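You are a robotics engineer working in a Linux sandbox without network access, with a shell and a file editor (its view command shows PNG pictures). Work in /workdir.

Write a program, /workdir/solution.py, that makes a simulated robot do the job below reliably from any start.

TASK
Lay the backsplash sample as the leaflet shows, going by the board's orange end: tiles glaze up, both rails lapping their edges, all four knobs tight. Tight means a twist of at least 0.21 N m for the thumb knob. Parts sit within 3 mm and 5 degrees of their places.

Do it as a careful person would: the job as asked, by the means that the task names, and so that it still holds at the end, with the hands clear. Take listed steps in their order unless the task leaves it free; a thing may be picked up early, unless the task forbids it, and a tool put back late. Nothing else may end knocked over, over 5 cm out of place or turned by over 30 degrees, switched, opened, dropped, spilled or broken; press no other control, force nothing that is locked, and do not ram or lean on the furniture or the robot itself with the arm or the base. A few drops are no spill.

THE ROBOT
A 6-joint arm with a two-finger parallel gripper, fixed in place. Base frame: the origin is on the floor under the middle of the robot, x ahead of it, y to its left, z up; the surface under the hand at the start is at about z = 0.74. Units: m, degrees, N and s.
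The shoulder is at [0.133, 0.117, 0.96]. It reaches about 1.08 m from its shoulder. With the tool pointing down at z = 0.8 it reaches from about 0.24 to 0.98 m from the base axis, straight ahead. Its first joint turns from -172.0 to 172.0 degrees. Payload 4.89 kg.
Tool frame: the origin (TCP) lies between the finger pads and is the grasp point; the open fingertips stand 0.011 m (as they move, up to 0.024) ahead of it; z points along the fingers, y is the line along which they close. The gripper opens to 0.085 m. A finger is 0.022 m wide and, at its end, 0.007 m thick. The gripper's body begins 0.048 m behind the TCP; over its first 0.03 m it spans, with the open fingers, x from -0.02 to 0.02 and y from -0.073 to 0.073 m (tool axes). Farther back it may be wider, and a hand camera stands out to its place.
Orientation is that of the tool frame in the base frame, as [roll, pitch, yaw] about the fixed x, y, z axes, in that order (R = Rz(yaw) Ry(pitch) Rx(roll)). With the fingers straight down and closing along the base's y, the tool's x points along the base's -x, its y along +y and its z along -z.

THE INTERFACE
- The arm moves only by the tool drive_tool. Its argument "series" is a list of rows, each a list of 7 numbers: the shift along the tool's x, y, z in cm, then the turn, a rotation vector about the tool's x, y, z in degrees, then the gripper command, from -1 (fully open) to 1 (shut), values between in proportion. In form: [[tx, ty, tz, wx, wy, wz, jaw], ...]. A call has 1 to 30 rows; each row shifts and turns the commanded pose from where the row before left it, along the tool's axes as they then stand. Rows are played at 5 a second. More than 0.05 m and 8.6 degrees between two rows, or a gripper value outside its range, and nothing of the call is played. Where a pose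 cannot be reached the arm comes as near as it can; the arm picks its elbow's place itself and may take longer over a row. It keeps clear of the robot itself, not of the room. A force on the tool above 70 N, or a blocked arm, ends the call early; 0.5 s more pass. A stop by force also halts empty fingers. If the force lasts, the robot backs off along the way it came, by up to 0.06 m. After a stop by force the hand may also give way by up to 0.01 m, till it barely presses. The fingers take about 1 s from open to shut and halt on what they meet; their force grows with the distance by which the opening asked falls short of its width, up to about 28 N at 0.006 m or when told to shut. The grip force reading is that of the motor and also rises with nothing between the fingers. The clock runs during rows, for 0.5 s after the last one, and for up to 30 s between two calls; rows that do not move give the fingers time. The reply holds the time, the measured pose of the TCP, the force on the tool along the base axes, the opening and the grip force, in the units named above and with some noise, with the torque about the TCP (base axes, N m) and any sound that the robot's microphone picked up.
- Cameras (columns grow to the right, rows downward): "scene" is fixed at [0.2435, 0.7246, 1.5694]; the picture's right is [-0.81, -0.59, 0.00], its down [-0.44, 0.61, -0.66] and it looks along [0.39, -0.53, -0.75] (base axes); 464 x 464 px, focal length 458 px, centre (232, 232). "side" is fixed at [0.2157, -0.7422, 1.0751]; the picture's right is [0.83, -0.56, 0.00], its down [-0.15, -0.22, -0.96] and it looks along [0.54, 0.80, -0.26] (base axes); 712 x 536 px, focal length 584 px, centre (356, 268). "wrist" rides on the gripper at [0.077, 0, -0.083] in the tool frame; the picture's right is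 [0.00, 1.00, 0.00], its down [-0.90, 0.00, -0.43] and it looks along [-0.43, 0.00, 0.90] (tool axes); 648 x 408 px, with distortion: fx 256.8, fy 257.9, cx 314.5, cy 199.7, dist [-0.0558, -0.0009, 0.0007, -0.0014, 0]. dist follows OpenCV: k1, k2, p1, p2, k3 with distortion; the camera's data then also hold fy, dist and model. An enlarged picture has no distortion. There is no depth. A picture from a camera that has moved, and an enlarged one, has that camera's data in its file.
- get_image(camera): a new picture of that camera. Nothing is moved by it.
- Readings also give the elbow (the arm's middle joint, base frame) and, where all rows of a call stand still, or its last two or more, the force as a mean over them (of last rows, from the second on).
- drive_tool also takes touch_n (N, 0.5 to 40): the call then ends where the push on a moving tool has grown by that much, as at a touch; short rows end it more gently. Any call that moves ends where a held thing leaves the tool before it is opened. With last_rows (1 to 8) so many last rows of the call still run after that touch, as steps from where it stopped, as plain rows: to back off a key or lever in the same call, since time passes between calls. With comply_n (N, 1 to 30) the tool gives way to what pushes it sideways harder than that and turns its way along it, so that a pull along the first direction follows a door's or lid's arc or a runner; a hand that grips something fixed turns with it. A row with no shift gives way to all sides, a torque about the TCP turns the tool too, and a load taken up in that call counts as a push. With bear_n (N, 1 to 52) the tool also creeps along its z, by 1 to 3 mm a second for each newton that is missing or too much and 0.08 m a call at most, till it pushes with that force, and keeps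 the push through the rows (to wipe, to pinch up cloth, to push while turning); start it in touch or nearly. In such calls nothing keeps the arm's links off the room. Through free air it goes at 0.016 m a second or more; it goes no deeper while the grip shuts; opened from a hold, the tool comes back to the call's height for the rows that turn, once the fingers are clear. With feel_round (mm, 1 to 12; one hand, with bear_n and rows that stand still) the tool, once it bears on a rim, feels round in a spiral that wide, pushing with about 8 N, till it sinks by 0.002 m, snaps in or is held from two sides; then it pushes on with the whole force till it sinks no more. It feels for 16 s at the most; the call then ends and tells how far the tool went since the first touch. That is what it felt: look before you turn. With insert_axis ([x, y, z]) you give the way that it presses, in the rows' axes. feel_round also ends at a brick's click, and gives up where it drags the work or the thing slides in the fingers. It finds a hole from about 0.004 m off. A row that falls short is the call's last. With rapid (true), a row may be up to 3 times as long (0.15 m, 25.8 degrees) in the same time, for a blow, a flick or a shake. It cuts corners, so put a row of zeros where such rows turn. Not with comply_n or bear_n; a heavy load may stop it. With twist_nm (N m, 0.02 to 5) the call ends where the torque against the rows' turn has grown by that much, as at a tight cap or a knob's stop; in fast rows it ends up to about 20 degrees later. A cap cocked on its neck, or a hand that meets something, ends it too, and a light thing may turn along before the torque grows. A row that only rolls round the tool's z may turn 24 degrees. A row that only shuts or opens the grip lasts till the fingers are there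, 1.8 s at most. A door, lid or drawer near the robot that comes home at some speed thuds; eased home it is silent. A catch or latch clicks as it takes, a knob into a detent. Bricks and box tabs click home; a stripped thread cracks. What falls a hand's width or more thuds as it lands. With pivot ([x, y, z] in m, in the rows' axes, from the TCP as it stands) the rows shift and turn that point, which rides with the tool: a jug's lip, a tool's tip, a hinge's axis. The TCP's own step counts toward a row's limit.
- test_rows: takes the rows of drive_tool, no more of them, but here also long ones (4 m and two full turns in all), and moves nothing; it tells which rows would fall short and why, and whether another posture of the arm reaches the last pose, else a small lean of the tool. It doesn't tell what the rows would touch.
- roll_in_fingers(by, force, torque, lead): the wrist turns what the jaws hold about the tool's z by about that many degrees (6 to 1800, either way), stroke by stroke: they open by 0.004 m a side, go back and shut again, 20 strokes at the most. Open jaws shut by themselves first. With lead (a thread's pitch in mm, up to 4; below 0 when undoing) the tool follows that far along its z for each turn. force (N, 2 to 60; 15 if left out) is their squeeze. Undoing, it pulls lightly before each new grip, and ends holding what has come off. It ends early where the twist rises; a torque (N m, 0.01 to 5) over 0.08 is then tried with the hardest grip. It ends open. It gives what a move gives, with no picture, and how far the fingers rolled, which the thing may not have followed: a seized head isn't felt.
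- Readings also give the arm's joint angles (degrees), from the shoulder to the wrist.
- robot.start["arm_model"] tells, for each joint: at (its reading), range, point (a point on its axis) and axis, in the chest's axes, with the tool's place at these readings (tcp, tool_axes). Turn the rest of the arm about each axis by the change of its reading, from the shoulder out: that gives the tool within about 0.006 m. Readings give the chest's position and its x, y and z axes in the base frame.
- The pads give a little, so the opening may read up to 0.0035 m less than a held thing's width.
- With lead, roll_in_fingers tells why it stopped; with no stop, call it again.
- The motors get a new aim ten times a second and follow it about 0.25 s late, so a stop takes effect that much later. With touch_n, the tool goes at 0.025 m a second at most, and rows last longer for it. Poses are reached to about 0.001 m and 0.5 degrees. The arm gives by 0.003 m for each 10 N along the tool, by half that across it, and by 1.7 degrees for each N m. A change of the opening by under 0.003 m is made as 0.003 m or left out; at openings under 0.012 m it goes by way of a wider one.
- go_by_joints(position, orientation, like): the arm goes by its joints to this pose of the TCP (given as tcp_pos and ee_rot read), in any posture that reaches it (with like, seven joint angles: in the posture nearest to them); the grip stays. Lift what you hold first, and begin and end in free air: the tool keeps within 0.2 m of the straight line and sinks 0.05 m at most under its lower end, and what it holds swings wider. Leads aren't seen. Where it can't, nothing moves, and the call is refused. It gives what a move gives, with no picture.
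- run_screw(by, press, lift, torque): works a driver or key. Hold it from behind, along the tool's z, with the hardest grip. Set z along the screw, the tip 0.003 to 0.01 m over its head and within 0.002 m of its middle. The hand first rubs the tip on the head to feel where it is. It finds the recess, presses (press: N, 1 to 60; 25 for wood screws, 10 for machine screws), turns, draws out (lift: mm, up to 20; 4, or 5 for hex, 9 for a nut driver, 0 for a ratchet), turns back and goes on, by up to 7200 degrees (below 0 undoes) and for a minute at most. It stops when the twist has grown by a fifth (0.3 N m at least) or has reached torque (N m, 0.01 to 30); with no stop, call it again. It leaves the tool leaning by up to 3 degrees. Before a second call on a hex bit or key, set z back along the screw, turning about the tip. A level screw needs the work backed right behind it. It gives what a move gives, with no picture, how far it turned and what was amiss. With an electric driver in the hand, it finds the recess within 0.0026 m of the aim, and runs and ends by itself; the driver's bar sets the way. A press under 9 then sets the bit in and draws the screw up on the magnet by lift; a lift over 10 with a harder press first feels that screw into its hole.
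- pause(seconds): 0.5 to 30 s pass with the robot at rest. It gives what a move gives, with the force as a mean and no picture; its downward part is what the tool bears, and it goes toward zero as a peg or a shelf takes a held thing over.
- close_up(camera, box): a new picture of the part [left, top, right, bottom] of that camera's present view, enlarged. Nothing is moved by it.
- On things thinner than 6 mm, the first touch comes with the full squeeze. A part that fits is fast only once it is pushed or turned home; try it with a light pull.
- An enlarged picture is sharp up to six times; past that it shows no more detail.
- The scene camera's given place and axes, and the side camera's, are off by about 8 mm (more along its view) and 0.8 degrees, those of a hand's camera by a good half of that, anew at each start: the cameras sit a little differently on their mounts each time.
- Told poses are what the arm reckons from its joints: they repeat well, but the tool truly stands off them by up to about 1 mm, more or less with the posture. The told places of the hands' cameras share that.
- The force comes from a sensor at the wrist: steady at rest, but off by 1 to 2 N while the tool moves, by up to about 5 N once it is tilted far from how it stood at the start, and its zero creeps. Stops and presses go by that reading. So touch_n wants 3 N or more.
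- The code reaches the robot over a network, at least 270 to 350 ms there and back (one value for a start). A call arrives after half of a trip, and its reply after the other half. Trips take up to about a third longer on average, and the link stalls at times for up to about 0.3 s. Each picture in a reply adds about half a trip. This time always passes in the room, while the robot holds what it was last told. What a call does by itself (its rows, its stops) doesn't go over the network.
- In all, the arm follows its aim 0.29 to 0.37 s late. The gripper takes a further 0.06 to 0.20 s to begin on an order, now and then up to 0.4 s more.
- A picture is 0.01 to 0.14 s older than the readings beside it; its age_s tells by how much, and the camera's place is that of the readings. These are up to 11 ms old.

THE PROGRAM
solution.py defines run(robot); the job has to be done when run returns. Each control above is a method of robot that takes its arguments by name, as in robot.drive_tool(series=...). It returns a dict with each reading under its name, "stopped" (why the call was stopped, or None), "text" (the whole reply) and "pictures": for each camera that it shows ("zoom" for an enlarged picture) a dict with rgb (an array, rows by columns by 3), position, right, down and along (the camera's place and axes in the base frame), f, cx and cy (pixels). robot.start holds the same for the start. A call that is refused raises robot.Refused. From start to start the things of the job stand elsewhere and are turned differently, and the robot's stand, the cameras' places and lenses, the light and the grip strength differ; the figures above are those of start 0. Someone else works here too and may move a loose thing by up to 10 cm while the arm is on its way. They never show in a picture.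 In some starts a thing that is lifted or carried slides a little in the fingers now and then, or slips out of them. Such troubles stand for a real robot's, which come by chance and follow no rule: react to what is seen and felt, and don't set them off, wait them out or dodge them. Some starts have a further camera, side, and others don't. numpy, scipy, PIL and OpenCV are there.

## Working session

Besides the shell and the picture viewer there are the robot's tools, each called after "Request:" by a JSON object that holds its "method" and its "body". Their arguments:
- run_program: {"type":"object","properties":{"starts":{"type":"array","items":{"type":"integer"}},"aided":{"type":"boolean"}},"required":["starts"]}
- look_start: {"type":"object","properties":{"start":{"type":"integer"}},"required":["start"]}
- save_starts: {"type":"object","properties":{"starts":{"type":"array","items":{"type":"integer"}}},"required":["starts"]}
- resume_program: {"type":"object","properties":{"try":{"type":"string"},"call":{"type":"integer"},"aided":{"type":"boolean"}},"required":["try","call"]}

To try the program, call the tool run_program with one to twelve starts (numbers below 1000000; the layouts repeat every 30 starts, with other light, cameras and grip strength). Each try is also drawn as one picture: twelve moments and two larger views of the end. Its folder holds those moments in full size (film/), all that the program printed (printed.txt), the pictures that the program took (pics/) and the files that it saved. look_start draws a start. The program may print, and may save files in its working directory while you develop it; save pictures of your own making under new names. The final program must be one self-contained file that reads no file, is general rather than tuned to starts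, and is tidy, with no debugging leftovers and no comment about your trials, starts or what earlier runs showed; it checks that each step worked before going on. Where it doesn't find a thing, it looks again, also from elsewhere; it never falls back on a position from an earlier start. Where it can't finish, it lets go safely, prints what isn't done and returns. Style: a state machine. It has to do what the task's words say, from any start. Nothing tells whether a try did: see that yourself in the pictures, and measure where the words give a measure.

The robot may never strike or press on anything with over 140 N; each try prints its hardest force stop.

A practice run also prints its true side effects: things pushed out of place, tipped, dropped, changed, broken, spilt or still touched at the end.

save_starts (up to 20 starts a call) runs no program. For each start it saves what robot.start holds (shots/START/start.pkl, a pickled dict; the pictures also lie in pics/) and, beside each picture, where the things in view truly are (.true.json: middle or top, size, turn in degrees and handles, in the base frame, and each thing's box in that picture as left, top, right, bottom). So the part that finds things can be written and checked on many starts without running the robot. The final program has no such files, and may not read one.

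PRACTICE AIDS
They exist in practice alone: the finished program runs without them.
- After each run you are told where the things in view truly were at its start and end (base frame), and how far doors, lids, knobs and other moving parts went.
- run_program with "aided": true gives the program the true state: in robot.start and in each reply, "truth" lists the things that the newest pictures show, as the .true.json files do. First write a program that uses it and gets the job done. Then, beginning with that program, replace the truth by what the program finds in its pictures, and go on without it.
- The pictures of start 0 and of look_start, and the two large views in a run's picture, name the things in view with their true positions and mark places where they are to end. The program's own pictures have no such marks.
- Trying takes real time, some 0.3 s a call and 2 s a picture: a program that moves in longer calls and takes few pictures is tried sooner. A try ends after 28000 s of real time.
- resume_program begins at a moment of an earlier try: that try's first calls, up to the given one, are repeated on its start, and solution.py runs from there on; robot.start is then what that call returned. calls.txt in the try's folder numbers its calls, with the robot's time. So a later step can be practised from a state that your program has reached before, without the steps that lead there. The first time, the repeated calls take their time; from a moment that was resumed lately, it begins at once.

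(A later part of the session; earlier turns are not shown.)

```bash
cd /workdir && cat src/c_map.py src/d_arm.py
```

```text
# ---------------------------------------------------------------------------------------------
# The map of the table
# ---------------------------------------------------------------------------------------------

TABLE_COLOUR = np.array([150.0, 116.0, 84.0], np.float32)
MAP_CORNER, MAP_SHAPE, MAP_PITCH = np.array([0.30, -0.80]), (500, 880), 0.002


def ramp(values, low, high):
    return np.clip((values - low) / (high - low), 0, 1).astype(np.float32)


def largest_patch(mask):
    count, labels, stats, _ = cv2.connectedComponentsWithStats(mask.astype(np.uint8))
    return labels == 1 + np.argmax(stats[1:, cv2.CC_STAT_AREA]) if count > 1 else mask > 0


def cells_under(points):
    """Marks the map's cells under a convex point set."""
    corners = np.rint((points[:, :2] - MAP_CORNER) / MAP_PITCH)[:, ::-1].astype(np.int32)
    return cv2.fillConvexPoly(np.zeros(MAP_SHAPE, np.uint8), cv2.convexHull(np.ascontiguousarray(corners)), 1)


class Mosaic:
    """The views seen from straight above on the plane at height z, sorted into colours.

    Each cell takes the median of the views, which rids it of the glaze's highlights.
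    """

    def __init__(self, views, z, covers=()):
        self.z = z
        cells = np.moveaxis(np.indices(MAP_SHAPE), 0, -1) * MAP_PITCH + MAP_CORNER
        points = np.dstack([cells, np.full(MAP_SHAPE, z)])
        colours, weights = [], []
        for view in views:
            colour = view.sample(points)
            steepness = unit(view.eye.p - points)[..., 2]
            seen = (view.sample(points, view.clear_mask(covers, 0.006)) > 0.99) & (steepness > 0.5)
            red, green, blue = np.moveaxis(colour, -1, 0)
            wood = seen & (red - blue > 0.25 * red) & (abs(green - (red + blue) / 2) < 0.2 * (red - blue))
            if wood.sum() > 2000:
                colours.append(colour * TABLE_COLOUR / np.median(colour[wood], axis=0))
                weights.append((seen * steepness ** 4).astype(np.float32))
        if not colours:
            raise Trouble("the table doesn't show in the pictures")
        colours, weights = np.array(colours), np.array(weights)
        order = np.argsort(colours.sum(axis=-1), axis=0)
        piled = np.cumsum(np.take_along_axis(weights, order, axis=0), axis=0)
        median = np.take_along_axis(order, (piled < piled[-1] / 2).sum(axis=0)[None], axis=0)
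        self.colour = np.take_along_axis(colours, median[..., None], axis=0)[0]
        self.colour[piled[-1] == 0] = 0
        self.like = {name: layer * (piled[-1] > 0) for name, layer in self.sorted_colours().items()}

    def sorted_colours(self):
        red, green, blue = np.moveaxis(self.colour, -1, 0)
        total = red + green + blue + 1
        light, warm, leafy = total / TABLE_COLOUR.sum(), (red - blue) / total, (green - red) / total
        grey = ramp(warm, 0.14, 0.09) * ramp(warm, -0.2, -0.12) * ramp(leafy, 0.08, 0.04)
        dark = ramp(light, 1.0, 0.8) * grey
        return {"table": ramp(abs(warm - 0.19), 0.06, 0.04) * ramp(abs(light - 1), 0.35, 0.25),
                "orange": ramp(warm, 0.27, 0.33) * ramp(light, 0.9, 1.0),
                "green": ramp(leafy, 0.02, 0.06) * ramp((green - blue) / total, 0.0, 0.04),
                "blue": ramp(warm, -0.08, -0.16), "white": ramp(light, 1.35, 1.6) * grey,
                "rail": ramp(light, 0.85, 1.05) * grey, "grey": grey, "liner": dark, "knob": dark}

    @staticmethod
    def places(mask, stride=1):
        return np.argwhere(mask[::stride, ::stride]) * stride * MAP_PITCH + MAP_CORNER

    @staticmethod
    def look_up(layer, centres, angle, points):
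        """The layer's values under the points, for each centre that they are laid out about."""
        places = centres[:, None] + np.asarray(points)[:, :2] @ about_z(angle)[:2, :2].T
        cells = np.rint((places - MAP_CORNER) / MAP_PITCH).astype(int)
        return layer[np.clip(cells[..., 0], 0, MAP_SHAPE[0] - 1), np.clip(cells[..., 1], 0, MAP_SHAPE[1] - 1)]

    def best_match(self, layer, centres, angles, inside, outside):
        """Score, centre and angle at which the layer is most present inside and absent outside."""
        best = (0.0, None, None)
        for angle in angles if len(centres) else ():
            scores = (self.look_up(layer, centres, angle, inside).mean(axis=1)
                      - self.look_up(layer, centres, angle, outside).mean(axis=1))
            if scores.max() > best[0]:
                best = (scores.max(), centres[np.argmax(scores)], angle)
        return best

    def table_outline(self, board):
        """Convex outline of the bare wood that reaches up to the board."""
        wood = cv2.morphologyEx(np.uint8(self.like["table"] > 0.5), cv2.MORPH_OPEN, np.ones((15, 15)))
        labels = cv2.connectedComponents(wood)[1]
        around = cv2.dilate(cells_under(board.outer(BOARD_BODY)), np.ones((101, 101))) & wood
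        if not around.any():
            raise Trouble("no table shows around the board")
        return cv2.convexHull(np.float32(self.places(np.isin(labels, labels[around > 0]))))[:, 0]

    def find_board(self):
        """Place and angle of the board, from its orange end and its outline; None if not seen."""
        orange = self.places(largest_patch(self.like["orange"] > 0.5))
        if len(orange) < 150:
            return None
        centres = orange.mean(axis=0) + lattice(*[np.arange(-0.012, 0.0121, 0.002)] * 2)
        outline = joined(block_edges(BOARD_X, (-BOARD_Y, BOARD_Y), UP, 0.0, 0.0, ANY_STEP, ANY_STEP, 1, 0.01))
        points, outward = outline.points[::2] - [ORANGE_X, 0, 0], outline.outward[::2]
        inside, outside = [np.vstack([points + side * width * outward for width in (0.003, 0.009)])
                           for side in (-1, 1)]
        solid = np.maximum(self.like["grey"], self.like["orange"])
        score, centre, angle = self.best_match(solid, centres, np.arange(0, 360, 1.0), inside, outside)
        return (centre - ORANGE_X * heading(angle)[:2], angle) if score > 0.55 else None

    def find_leaflet(self):
        """Middle and facing of the leaflet's foot; None if not seen."""
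        white = self.like["white"] > 0.5
        paper = white & largest_patch(cv2.dilate(np.uint8(white), np.ones((41, 1))))
        if paper.sum() * MAP_PITCH ** 2 < 0.02:
            return None
        rim = self.places(cv2.morphologyEx(np.uint8(paper), cv2.MORPH_GRADIENT, np.ones((3, 3))) > 0, 2)
        along = np.linspace(-1, 1, 41) * (LEAFLET_HALF_WIDTH - 0.008)
        beside = (-LEAFLET_HALF_WIDTH - 0.012, LEAFLET_HALF_WIDTH + 0.012)
        outside = np.vstack([lattice((-0.005,), along), lattice(np.linspace(0.004, 0.02, 5), beside)])
        score, centre, angle = self.best_match(np.float32(paper), rim, np.arange(-45, 46, 1.0),
                                               lattice((0.005, 0.012), along), outside)
        return (centre, angle) if score > 0.6 else None

    def find_parts(self, kind, allowed):
        """Scores and poses of what looks like this kind of part, with its middle on allowed cells."""
        length, width, _ = SIZE[kind]
        layer, core = self.like[kind], int(0.6 * width / MAP_PITCH)
        centres = self.places((cv2.blur(layer, (core, core)) > 0.55) & allowed, 1 if width < 0.03 else 2)
        if kind == "knob":
            inside, angles = np.vstack([ring(0.007, 0.0, 8), ring(0.012, 0.0, 16)]), [0.0]
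            sides = [round_edge(np.zeros(3), width / 2 + 0.002, ANY_STEP, count=24)]
        else:
            inside = lattice(np.linspace(-1, 1, 12) * (length / 2 - 0.004),
                             np.linspace(-1, 1, 4) * (width / 2 - 0.004))
            angles = np.arange(0, 90 if length == width else 180, 0.25 / length)
            sides = [chosen(side, np.linspace(0, len(side.points) - 1, 6).astype(int)) for side in block_edges(
                (-length / 2, length / 2), (-width / 2, width / 2), UP, 0, 0, ANY_STEP, ANY_STEP, 1, 0.004)]
        outline, matches = joined(sides), []
        for angle in angles:
            fill = self.look_up(layer, centres, angle, inside).mean(axis=1)
            near = centres[fill > 0.7]
            within, beyond = [self.look_up(self.colour, near, angle, outline.points + reach * outline.outward)
                              for reach in (-0.004, 0.005)]
            contrast = np.linalg.norm((within - beyond) @ COLOUR_AXES.T, axis=-1)
            scores = fill[fill > 0.7] * np.mean(contrast / (contrast + 15), axis=1)
            matches += [(score, *centre, angle) for score, centre in zip(scores, near) if score > 0.48]
        found, matches = [], np.array(sorted(matches, reverse=True)).reshape(-1, 4)
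        while len(matches):
            score, x, y, angle = matches[0]
            frame = level(x, y, self.z, angle)
            found.append((score, self.lip_side(frame) if kind == "rail" else frame))
            local = abs(frame.inner(matches[:, 1:] * [1, 1, 0]))
            matches = matches[(local[:, 0] > length / 2 + 0.4 * width) | (local[:, 1] > 0.85 * width)]
        return found

    def lip_side(self, frame):
        """A rail's pose turned so that its holes are where the picture is darkest."""
        spots = np.array([(x + slide, y) for x, y in RAIL_HOLES for slide in np.arange(-0.008, 0.009, 0.002)])
        light = [self.look_up(self.colour, frame.p[None, :2], frame.angle + turn, spots).mean()
                 for turn in (0, 180)]
        return frame if light[0] <= light[1] else frame.nudged(np.zeros(3), 180 * UP)


# ---------------------------------------------------------------------------------------------
# The arm
# ---------------------------------------------------------------------------------------------

STILL = Frame(np.zeros(3), np.eye(3))
FINGERS_DOWN = np.diag([-1.0, 1.0, -1.0])
SHOULDER = np.array([0.06, 0.0, 0.96])
ARM_LENGTH, ARM_SIDE_STEP, WRIST_STEP, HAND_LENGTH = 0.811, 0.133, 0.0997, 0.242
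WRIST_ROLL_LIMIT = 168
UPRIGHT_REACH = 0.910  # from the first joint's axis, with the fingers straight down
TOUCH_N = 3.5


def radius_of(points):
    return np.linalg.norm(np.asarray(points)[..., :2] - SHOULDER[:2], axis=-1)


def bearing_of(point):
    return angle_of(point - SHOULDER)


class Pose(Frame):
    """A pose of the tool. At yaw 0 the camera faces +x; lean is a rotation vector about x and y."""

    def __init__(self, p, yaw, lean=(0.0, 0.0)):
        self.yaw, self.lean = float(yaw), np.array(lean, float)[:2]
        super().__init__(p, rotation([*self.lean, 0.0]) @ about_z(yaw) @ FINGERS_DOWN)

    def shifted(self, shift):
        return Pose(self.p + shift, self.yaw, self.lean)

    def toward(self, other, share):
        return Pose(self.p + share * (other.p - self.p), self.yaw + share * (other.yaw - self.yaw),
                    self.lean + share * (other.lean - self.lean))

    def steps_to(self, other, step):
        """Poses on the straight way to the other, with a gentle start and end."""
        turn = abs(other.yaw - self.yaw) + np.linalg.norm(other.lean - self.lean)
        count = max(1, int(np.ceil(np.linalg.norm(other.p - self.p) / step)), int(np.ceil(turn / 7.5)))
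        shares = np.append(np.arange(count) + 0.5 if count > 2 else np.arange(1, count), count) / count
        return [self.toward(other, share) for share in shares]

    def wrist(self):
        """The first joint's angle, and the places of the wrist's hinge and of the forearm's end."""
        centre = self.p - HAND_LENGTH * self.R[:, 2]
        first = bearing_of(centre) - np.degrees(np.arcsin(min(1.0, ARM_SIDE_STEP / radius_of(centre))))
        side = heading(first + 90)
        hinge = centre - WRIST_STEP * unit(np.cross(self.R[:, 2], side))
        return first, hinge, hinge - ARM_SIDE_STEP * side

    def within_reach(self):
        first, _, forearm = self.wrist()
        return (np.linalg.norm(forearm - SHOULDER) <= ARM_LENGTH and radius_of(self.p) > 0.3
                and abs(self.yaw - first) <= WRIST_ROLL_LIMIT)


def pose_of(frame, yaw_near):
    """A frame of the tool as a pose, with the yaw that is nearest to the given one."""
    axis = np.cross(-UP, frame.R[:, 2])
    lean = unit(axis) * np.degrees(np.arcsin(min(1.0, np.linalg.norm(axis))))
    yaw = angle_of((rotation(-lean) @ frame.R @ FINGERS_DOWN)[:, 0])
    return Pose(frame.p, yaw_near + wrap(yaw - yaw_near), lean)


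def leaning(lean, bearing):
    """The lean that swings the fingers out toward a bearing."""
    return -lean * heading(bearing + 90)


class Arm:
    """Drives the tool to poses. Rows are relative, so it keeps an estimate of the robot's aim."""

    def __init__(self, robot):
        self.robot, self.reading = robot, robot.start
        self.opening = WIDE_OPEN
        self.mount = STILL
        self.take_stock()

    @property
    def tool(self):
        return Frame(self.reading["tcp_pos"],
                     Rotation.from_euler("xyz", self.reading["ee_rot"], degrees=True).as_matrix())

    @property
    def width(self):
        return self.reading["width"]

    def take_stock(self):
        """Takes the measured pose for the aim, after the robot has gone its own way."""
        joints = self.reading["joint angles"]
        self.aim = self.pose = pose_of(self.tool, joints[0] - joints[-1])

    def drive(self, steps, touch=None):
        """Plays the steps, one a row. Tells whether they ended at a touch."""
        jaw = float(np.clip(1 - 2 * self.opening / WIDE_OPEN, -1, 1))
        rows = [[*(100 * step.p).tolist(), *rotation_vector(step.R).tolist(), jaw] for step in steps]
        for first in range(0, len(rows), 30):
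            try:
                self.reading = self.robot.drive_tool(series=rows[first:first + 30],
                                                     **({"touch_n": touch} if touch else {}))
            except self.robot.Refused as refusal:
                self.take_stock()
                raise Trouble(f"a move was refused: {refusal}")
            stopped = self.reading["stopped"]
            if stopped:
                self.take_stock()
                if "as was asked" not in stopped:
                    raise Trouble(stopped)
                return True
        return False

    def follow(self, poses, touch=None, pressing=False):
        """Goes through the poses. Tells whether it ended at a touch."""
        steps = [before.inverse() @ after for before, after in zip([self.aim, *poses], poses)]
        if self.drive([*steps, STILL], touch):
            self.pose = Pose(self.pose.p, poses[-1].yaw, poses[-1].lean)
            return True
        self.aim = self.pose = poses[-1]
        if not pressing:
            error = self.aim.inverse() @ self.tool
            self.aim = self.aim.nudged(0.6 * error.p, 0.6 * rotation_vector(error.R))
        return False

    def move(self, pose, step=0.035, touch=None, pressing=False):
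        return self.follow(self.pose.steps_to(pose, step), touch, pressing)

    def is_at(self, pose, points, tolerance):
        error = self.tool.outer(points) - pose.outer(points)
        return np.linalg.norm(error[:, :2], axis=1).max() < tolerance and abs(error[:, 2].mean()) < 2 * tolerance

    def settle(self, pose, points, tolerance):
        """Hops up and back till these points of the tool are in place; small steps would stick."""
        for hop in range(12):
            if self.is_at(pose, points, tolerance * 1.07 ** hop):
                break
            self.follow([pose.shifted(0.0025 * UP), pose])

    def feel_down(self, pose, beyond=0.007):
        """Goes down to meet something at the pose. Gives the touch's height over it, or None."""
        near = pose.shifted(0.005 * UP)
        touched = self.pose.p[2] > near.p[2] + 0.001 and self.move(near, 0.004, TOUCH_N + 1)
        if touched or self.move(pose.shifted(-beyond * UP), 0.001, TOUCH_N):
            return self.tool.p[2] - pose.p[2]
        return None

    def grip(self, opening):
        if opening != self.opening:
            self.opening = opening
            self.drive([STILL, STILL])

    def wait(self, seconds):
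        self.drive([STILL] * round(5 * seconds))

    def roll(self, **options):
        try:
            self.reading = self.robot.roll_in_fingers(**options)
        except self.robot.Refused as refusal:
            raise Trouble(f"rolling was refused: {refusal}")
        self.opening = self.width
        self.take_stock()
        return self.reading

    def look(self, box):
        """A picture of this part of the wrist camera's view; a washed-out one is taken again."""
        for _ in range(3):
            picture = self.robot.close_up(camera="wrist", box=list(box))["pictures"]["zoom"]
            if 35 < np.median(picture["rgb"]) < 235:
                break
        return View(picture, self.tool, self.width, self.mount)
```

```bash
cd /workdir && cat src/e_table.py src/f_hand.py
```

```text
# ---------------------------------------------------------------------------------------------
# What lies where, and how a part can be got at
# ---------------------------------------------------------------------------------------------

Grasp = namedtuple("Grasp", "turn lead depth")
Plan = namedtuple("Plan", "cost part grasp shift blockers")

GRIP_DEPTH = {"knob": 0.009, "rail": 0.006, **dict.fromkeys(TILES, 0.006)}
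ANY_LEADS = {"knob": (0.0,), "blue": (0.0, 0.01, -0.01), "rail": (0.0, 0.02, -0.02, 0.04, -0.04),
             **dict.fromkeys(("liner", "green", "white"), (0.0, 0.012, -0.012, 0.03, -0.03))}
FINGER_PLAY = 0.006
LEAFLET_MARGIN = 0.012
BLOCKER_COST = 0.3
LEAST_ROOM, AMPLE_ROOM = 0.006, 0.026
NO_SHIFT = np.zeros((1, 3))
DRAGS = np.array([length * heading(angle) for length in np.arange(0.008, 0.22, 0.008)
                  for angle in range(0, 360, 10)])


def hand_points(opening):
    return np.vstack([*gripper_bodies(opening), CAMERA_AND_WRIST])


def open_for(kind):
    return SIZE[kind][1] + FINGER_PLAY + (0.002 if kind == "knob" else 0.0)


def grasp_pose(part, grasp):
    """The tool's pose for a grasp: turned from the part's length, led toward the camera."""
    ahead = tip_ahead(SIZE[part.kind][1]) - grasp.depth
    tool = part.frame.nudged(np.zeros(3), grasp.turn * UP) @ Frame([-grasp.lead, 0.0, ahead], FINGERS_DOWN)
    return pose_of(tool, bearing_of(tool.p))


def leads_for(slot):
    """How far off its middle a part may be gripped."""
    if slot.kind == "rail":
        return (0.04,)  # brings the nearer hole into the camera's view
    if slot.kind in ("knob", "blue"):
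        return (0.0,)
    by_stud = any(abs(slot.x - x) < 0.02 and abs(slot.y - y) < 0.05 for x, y in STUDS)
    return (0.012, -0.012) if by_stud else (0.0, 0.012, -0.012)


class Table:
    """The board, the leaflet, the loose parts and the laid ones."""

    def __init__(self):
        self.z = TABLE_Z
        self.outline = self.board = self.leaflet = None
        self.loose, self.laid = [], []

    @property
    def open_slots(self):
        return [slot for slot in SLOTS if slot not in self.laid]

    def seat(self, slot):
        return self.board @ seat_of(slot)

    def laid_bodies(self, but=None):
        return [self.seat(slot).outer(body_of(slot.kind)) for slot in self.laid if slot != but]

    def stud_bodies(self):
        return [self.board.outer(stud) for stud in STUD_BODIES]

    def board_body(self):
        return self.board.outer(BOARD_BODY + RIB_HEIGHT * UP * (BOARD_BODY[:, 2:] == 0))

    def bodies(self, but=None):
        """The board, what is on it and the loose parts."""
        return [self.board_body(), *self.stud_bodies(), *self.laid_bodies(but),
                *[part.body for part in self.loose if part is not but]]

    def obstacles(self, but=None):
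        """Bodies with the loose parts that they belong to (None for what stays put)."""
        fixed = [self.board_body(), self.leaflet.outer(LEAFLET_BODY), *self.stud_bodies(), *self.laid_bodies()]
        return [(body, None) for body in fixed] + [(part.body, part) for part in self.loose if part is not but]

    def lies_flat(self, part):
        return part.body[:, 2].max() < self.z + SIZE[part.kind][2] + 0.002

    def knows(self, part, stacked):
        """Whether a find is just another sight of a known part; if stacked, of one of its kind."""
        known = [other for other in self.loose if other.kind == part.kind or not stacked]
        known += [Part(slot.kind, self.seat(slot)) for slot in self.laid if slot.kind == part.kind]
        return any(gap(part.frame.p[None], other.body)[0] < 0 for other in known)

    def slot_under(self, part):
        """The open slot that a loose part nearly lies in, if any."""
        for slot in self.open_slots:
            off = self.seat(slot).inverse() @ part.frame
            if (slot.kind == part.kind and np.linalg.norm(off.p[:2]) < 0.007 and abs(off.p[2]) < 0.015
                    and abs(wrap(off.angle, SAME_AFTER[slot.kind])) < 8):
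                return slot
        return None

    def travel_floor(self):
        """The height above which hand and load pass over everything but the leaflet."""
        if self.board is None:
            return self.z + 0.06
        return max(body[:, 2].max() for body in self.bodies()) + 0.007

    def clear_of_leaflet(self, pose, points):
        if self.leaflet is None:
            return True
        return (leaflet_distance(self.leaflet, pose.outer(points)) > LEAFLET_MARGIN
                and leaflet_distance(self.leaflet, np.array(pose.wrist()[1:])) > 0.065 + LEAFLET_MARGIN)

    def allows(self, pose, points, floor=0.0):
        """Whether the arm reaches the pose, these points of the tool being clear and above a floor."""
        return (pose.within_reach() and self.clear_of_leaflet(pose, points)
                and pose.outer(points)[:, 2].min() >= floor)

    def lets_pass(self, points, shift, but):
        """Whether these points can make the shift without meeting any part but the given one."""
        for body in self.bodies(but):
            low = points[points[:, 2] < body[:, 2].max() + 0.002]
            if len(low) and gap(low, body, [shift], swept=True)[0] < 0.001:
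                return False
        return True

    def bears(self, body, shifts, margin):
        """For each shift, whether the body's middle lies on the table, that far from its edge."""
        return np.array([cv2.pointPolygonTest(self.outline, tuple(place), True) > margin
                         for place in (body.mean(axis=0) + shifts)[:, :2].tolist()])

    def grasps(self, part, leads):
        turns = range(0, 360, min(180, SAME_AFTER[part.kind]))
        depth = GRIP_DEPTH[part.kind]
        depths = (depth,) if self.lies_flat(part) else (depth, 0.0045, 0.0033)
        return [Grasp(*choice) for choice in itertools.product(turns, leads, depths)]

    def plan(self, part, leads, shifts, keep=()):
        """The cheapest way to a grasp: a drag by one of the shifts, after clearing other parts away."""
        body, length = part.body, np.linalg.norm(shifts, axis=1)
        moving, bottom = length > 0, body[:, 2].min()
        others = [(other, owner) for other, owner in self.obstacles(part)
                  if gap(body, other)[0] < length.max() + 0.04]
        price = np.array([np.inf if owner is None or owner in keep
                          else BLOCKER_COST * (1.5 if owner.kind == "rail" else 1) for _, owner in others])
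        crossed = np.zeros((len(others), len(shifts)), bool)
        for row, (other, _) in zip(crossed, others):
            if moving.any() and other[:, 2].max() > bottom + 0.002:
                row |= gap(body, other, shifts, swept=True) < min(0.005, gap(body, other)[0] - 0.0005)
        base = np.where(~moving | self.bears(body, shifts, 0.04), length + 0.05 * moving, np.inf)
        best, points = Plan(np.inf, part, None, None, []), hand_points(open_for(part.kind))
        for grasp in self.grasps(part, leads):
            pose = grasp_pose(part, grasp)
            askew = abs(pose.yaw - bearing_of(pose.p))
            fingers = [pose.outer(finger[finger[:, 2] > 0]) for finger in finger_bodies(open_for(part.kind))]
            if askew > 135 or np.vstack(fingers)[:, 2].min() < self.z + 0.001:
                continue
            blocked = crossed.copy()
            for finger, (row, (other, _)) in itertools.product(fingers, zip(blocked, others)):
                if other[:, 2].max() > finger[:, 2].min() - 0.0005:
                    row |= gap(finger, other, shifts) < np.where(moving, 0.007, 0.0012)
            costs = (base + np.where(blocked, price[:, None], 0).sum(axis=0) + 0.00005 * askew
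                     + 0.5 * abs(grasp.lead) + 10 * (GRIP_DEPTH[part.kind] - grasp.depth))
            costs[radius_of(pose.p + shifts) > UPRIGHT_REACH - 0.012 * moving] = np.inf
            for index in np.argsort(costs):
                if costs[index] >= best.cost:
                    break
                if self.clear_of_leaflet(pose.shifted(shifts[index]), points):
                    blockers = [owner for hit, (_, owner) in zip(blocked[:, index], others) if hit]
                    best = Plan(costs[index], part, grasp, shifts[index] if moving[index] else None, blockers)
        return best

    def best_plan(self, parts, leads, keep=()):
        """The plan for the part that is easiest to get; drags are weighed only where needed."""
        for shifts in (NO_SHIFT, np.vstack([NO_SHIFT, DRAGS])):
            best = min((self.plan(part, leads, shifts, keep) for part in parts), key=lambda plan: plan.cost)
            if best.cost < BLOCKER_COST:
                break
        if best.cost == np.inf:
            raise Trouble(f"no way shows to get at the {best.part.kind} part")
        return best

    def free_spots(self, kind, near, reserved=()):
        """Poses for a part on the bare table: the nearer and the roomier, the earlier."""
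        places = lattice(np.arange(0.3, 1.0, 0.012), np.arange(-0.8, 0.96, 0.012), (0.0,))
        places = places[(radius_of(places) < UPRIGHT_REACH - 0.03) & (radius_of(places) > 0.4)]
        spots = []
        for angle in range(0, 180, {"knob": 180, "blue": 180, "rail": 15}.get(kind, 90)):
            body, free = level(0.0, 0.0, 0.0, angle).outer(body_of(kind)), places
            for corner in body[body[:, 2] == 0][::6 if kind == "knob" else 1]:
                free = free[self.bears(corner[None], free, 0.015)]
            room = np.full(len(free), AMPLE_ROOM)
            for other in [other for other, _ in self.obstacles()] + list(reserved):
                room = np.minimum(room, gap(body, other, free))
                free, room = free[room > LEAST_ROOM], room[room > LEAST_ROOM]
            costs = np.linalg.norm(free[:, :2] - near[:2], axis=1) + 30 * (AMPLE_ROOM - room)
            spots += [(cost, x, y, angle) for cost, (x, y, _) in zip(costs, free)]
        return (level(x, y, self.z + SIZE[kind][2], angle) for _, x, y, angle in sorted(spots))


# ---------------------------------------------------------------------------------------------
# The hand at work
# ---------------------------------------------------------------------------------------------

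WHOLE_VIEW, CLOSE_VIEW = (0, 0, 648, 408), (108, 10, 540, 282)
LOAD_VIEWS = {"rail": (0, 0, 648, 408), "knob": (214, 160, 414, 320), **dict.fromkeys(TILES, (60, 20, 588, 380))}
PRESS = 0.002


class Hand:
    """Travels over the table, looks, grips, sets down and drags."""

    def __init__(self, arm, table):
        self.arm, self.table = arm, table
        self.load = None  # the part that is held, in the tool's frame

    def points(self):
        points = hand_points(self.arm.width)
        if self.load is None:
            return points
        body = body_of(self.load.kind)
        return np.vstack([points, *[self.load.frame.outer(body * [share, 1, 1]) for share in (1, 0.7, 0.4)]])

    def over(self, pose, points=None):
        """The pose raised to the height for travel."""
        lowest = pose.outer(self.points() if points is None else points)[:, 2].min()
        return pose.shifted(max(0.0, self.table.travel_floor() - lowest) * UP)

    def rise(self):
        above = self.over(self.arm.pose)
        if above.p[2] > self.arm.pose.p[2] + 0.001:
            self.arm.move(above, 0.015)

    def rise_and_grip(self, opening):
        if opening != self.arm.opening:
            self.rise()
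            self.arm.grip(opening)

    def travel(self, goal):
        """Goes to the place over the goal, drawing back and up where the leaflet is in the way."""
        start, end = self.over(self.arm.pose), self.over(goal)
        points, floor = self.points(), self.table.travel_floor() - 0.003
        step = 0.035 if self.load is None else 0.025
        routes = []
        for back, up in itertools.product((0.0, 0.04, 0.08, 0.14, 0.22, 0.3), (0.0, 0.03, 0.08)):
            bends = [pose.shifted(up * UP - back * heading(bearing_of(pose.p))) for pose in (start, end)]
            stops = [start, *(bends if back or up else []), end]
            route = [pose for here, there in zip(stops, stops[1:]) for pose in here.steps_to(there, step)]
            routes.append((sum(not self.table.allows(pose, points, floor) for pose in route), route))
            if not routes[-1][0]:
                break
        lift = self.arm.pose.steps_to(start, 0.015) if start.p[2] > self.arm.pose.p[2] + 0.001 else []
        self.arm.follow(lift + min(routes, key=lambda route: route[0])[1])

    def descend(self, pose, points, tolerance):
        """Comes down to the pose through what should be free air, and settles there."""
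        if self.arm.move(pose, 0.005, TOUCH_N + 1.5):
            raise Trouble("something is in the way under the hand")
        self.arm.settle(pose, points, tolerance)

    def look_at(self, point, turn=0.0, distance=0.105):
        """A close picture of a point, leaning the tool as far as reach and leaflet ask for."""
        self.rise_and_grip(WIDE_OPEN)
        bearing, points = bearing_of(point), hand_points(WIDE_OPEN)
        for farther, lean, swing in itertools.product((0.0, 0.05, 0.1), range(0, 41, 8), (0, 25, -25, 50, -50)):
            pose = Pose(point, bearing + turn, leaning(lean, bearing + swing))
            pose = pose.shifted(-(distance + farther) * pose.R[:, 2])
            if self.table.allows(pose, points, self.table.travel_floor()):
                self.travel(pose)
                return self.arm.look(CLOSE_VIEW)
        raise Trouble("a place is out of the hand camera's reach")

    def pick(self, part, grasp):
        arm, width = self.arm, SIZE[part.kind][1]
        self.travel(grasp_pose(part, grasp))
        arm.grip(open_for(part.kind))
        spread = LYING if part.frame.slant < 1 else (0.002, 0.002, 0.001, 1.0, 1.0, 1.0)
        view = arm.look(LOAD_VIEWS["rail" if part.kind == "rail" else "blue"])
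        fit = fit_part([view], part.kind, part.frame, spread, 0.003, self.table.bodies(part)[1:])
        if fit.support < 0.5:
            raise Trouble(f"the {part.kind} part is no longer in its place")
        part.frame = fit.frame
        pose = grasp_pose(part, grasp)
        self.descend(pose.shifted((grasp.depth + 0.002) * UP), np.vstack(finger_bodies(arm.opening)), 0.0005)
        if arm.move(pose, 0.002, TOUCH_N):
            raise Trouble(f"the fingers land on something at the {part.kind} part")
        arm.grip(0.0)
        if not -0.0036 < arm.width - width < 0.0022:
            raise Trouble(f"the {part.kind} part isn't in the fingers as it should be")
        centred = Frame([-grasp.lead, 0.0, arm.tool.inner(part.frame.p)[2]], FINGERS_DOWN @ about_z(-grasp.turn))
        self.load = Part(part.kind, centred)
        self.table.loose.remove(part)

    def holds(self):
        return self.load is not None and self.arm.opening == 0 and self.arm.width > 0.008

    def see_load(self, view):
        """How the load sits in the fingers, by this picture."""
        kind = self.load.kind
        spread = (0.004, 0.0015, 1e-5, 1e-3, 1e-3, 1e-3 if kind == "knob" else 1.0)
        fit = fit_part([view], kind, view.tool @ self.load.frame, spread, 0.003)
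        if not self.holds() or fit.support < CONVINCING:
            raise Trouble(f"the {kind} part has slid in the fingers")
        return view.tool.inverse() @ fit.frame

    def pose_for(self, place, period, bodies):
        """The tool's pose that puts the load on the place, turned so that the fingers clear the bodies."""
        points, bearing = self.points(), bearing_of(place.p)
        poses = [pose_of(place.nudged(np.zeros(3), turn * UP) @ self.load.frame.inverse(), bearing)
                 for turn in range(0, 360, period)]
        for pose in sorted(poses, key=lambda pose: abs(pose.yaw - bearing)):
            fingers = [pose.outer(finger) for finger in finger_bodies(open_for(self.load.kind))]
            if (all(self.table.allows(stop, points) for stop in (pose, self.over(pose)))
                    and all(gap(finger, body)[0] > 0.001 for finger in fingers for body in bodies)):
                return pose
        return None

    def release(self):
        self.arm.grip(self.arm.width + FINGER_PLAY)
        self.load = None

    def park(self, reserved=()):
        """Sets the load down on a free spot of the table. Tells whether there was one."""
        kind, taken = self.load.kind, []
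        for spot in self.table.free_spots(kind, self.arm.pose.p, reserved):
            pose = self.pose_for(spot, min(180, SAME_AFTER[kind]), self.table.bodies())
            if pose is None or any(np.linalg.norm(spot.p - other.p) < 0.1 for other in taken):
                continue
            self.travel(pose)
            if (self.arm.feel_down(pose) or 0.0) > 0.008 and len(taken) < 2:
                taken.append(spot)
                continue
            self.release()
            self.table.loose.append(Part(kind, spot))
            self.rise()
            return True
        return False

    def fingertip_pose(self, part, spots, shift):
        """A pose with the shut fingertips on one of the part's spots, free to make the shift."""
        points, bearing = hand_points(0.0), bearing_of(part.frame.p)
        along = wrap(part.frame.angle - bearing, 180)
        stances = [(0, 0, roll) for roll in (along, 0, 90, -90)]
        for rolls in ((0, -160, 150), (90, -90)):
            stances += itertools.product((12, 20, 28, 35, 42, 48), (0, 20, -20, 40, -40), rolls)
        for spot, (lean, swing, roll) in itertools.product(spots, stances):
            pose = Pose(np.zeros(3), bearing + swing + roll, leaning(lean, bearing + swing))
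            hand = pose.outer(points)
            pose = pose.shifted(part.frame.outer(spot) - hand[hand[:, 2] < hand[:, 2].min() + 0.0005].mean(axis=0))
            stops = (pose, pose.shifted(shift), self.over(pose, points), self.over(pose.shifted(shift), points))
            if (all(self.table.allows(stop, points) for stop in stops)
                    and self.table.lets_pass(pose.outer(points), shift, part)):
                return pose
        raise Trouble(f"the fingertips can't get at the {part.kind} part")

    def touch(self, part, spots, shift=np.zeros(3)):
        """Touches a part with shut fingers. Gives how much higher than expected it is."""
        pose = self.fingertip_pose(part, spots, shift)
        self.rise_and_grip(0.0)
        self.travel(pose)
        height = self.arm.feel_down(pose)
        if height is None:
            raise Trouble(f"the {part.kind} part isn't felt in its place")
        return height

    def drag(self, part, shift):
        """Slides a part along with the fingertips pressed on its top."""
        middle = np.array([0.0, RAIL_HOLES[0][1] if part.kind == "rail" else 0.0, 0.0])
        ahead = unit(shift) @ part.frame.R * np.array([*SIZE[part.kind][:2], 0.0])
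        if abs(self.touch(part, [middle + share * ahead for share in (0.1, 0.0, 0.3)], shift)) > 0.007:
            raise Trouble(f"the {part.kind} part doesn't lie as it seemed to")
        pressed = self.arm.pose.shifted(-PRESS * UP)
        self.arm.follow([pressed, pressed, *pressed.steps_to(pressed.shifted(shift), 0.005)], pressing=True)
        part.frame, part.measured = Frame(part.frame.p + shift, part.frame.R), False
        self.rise()
```

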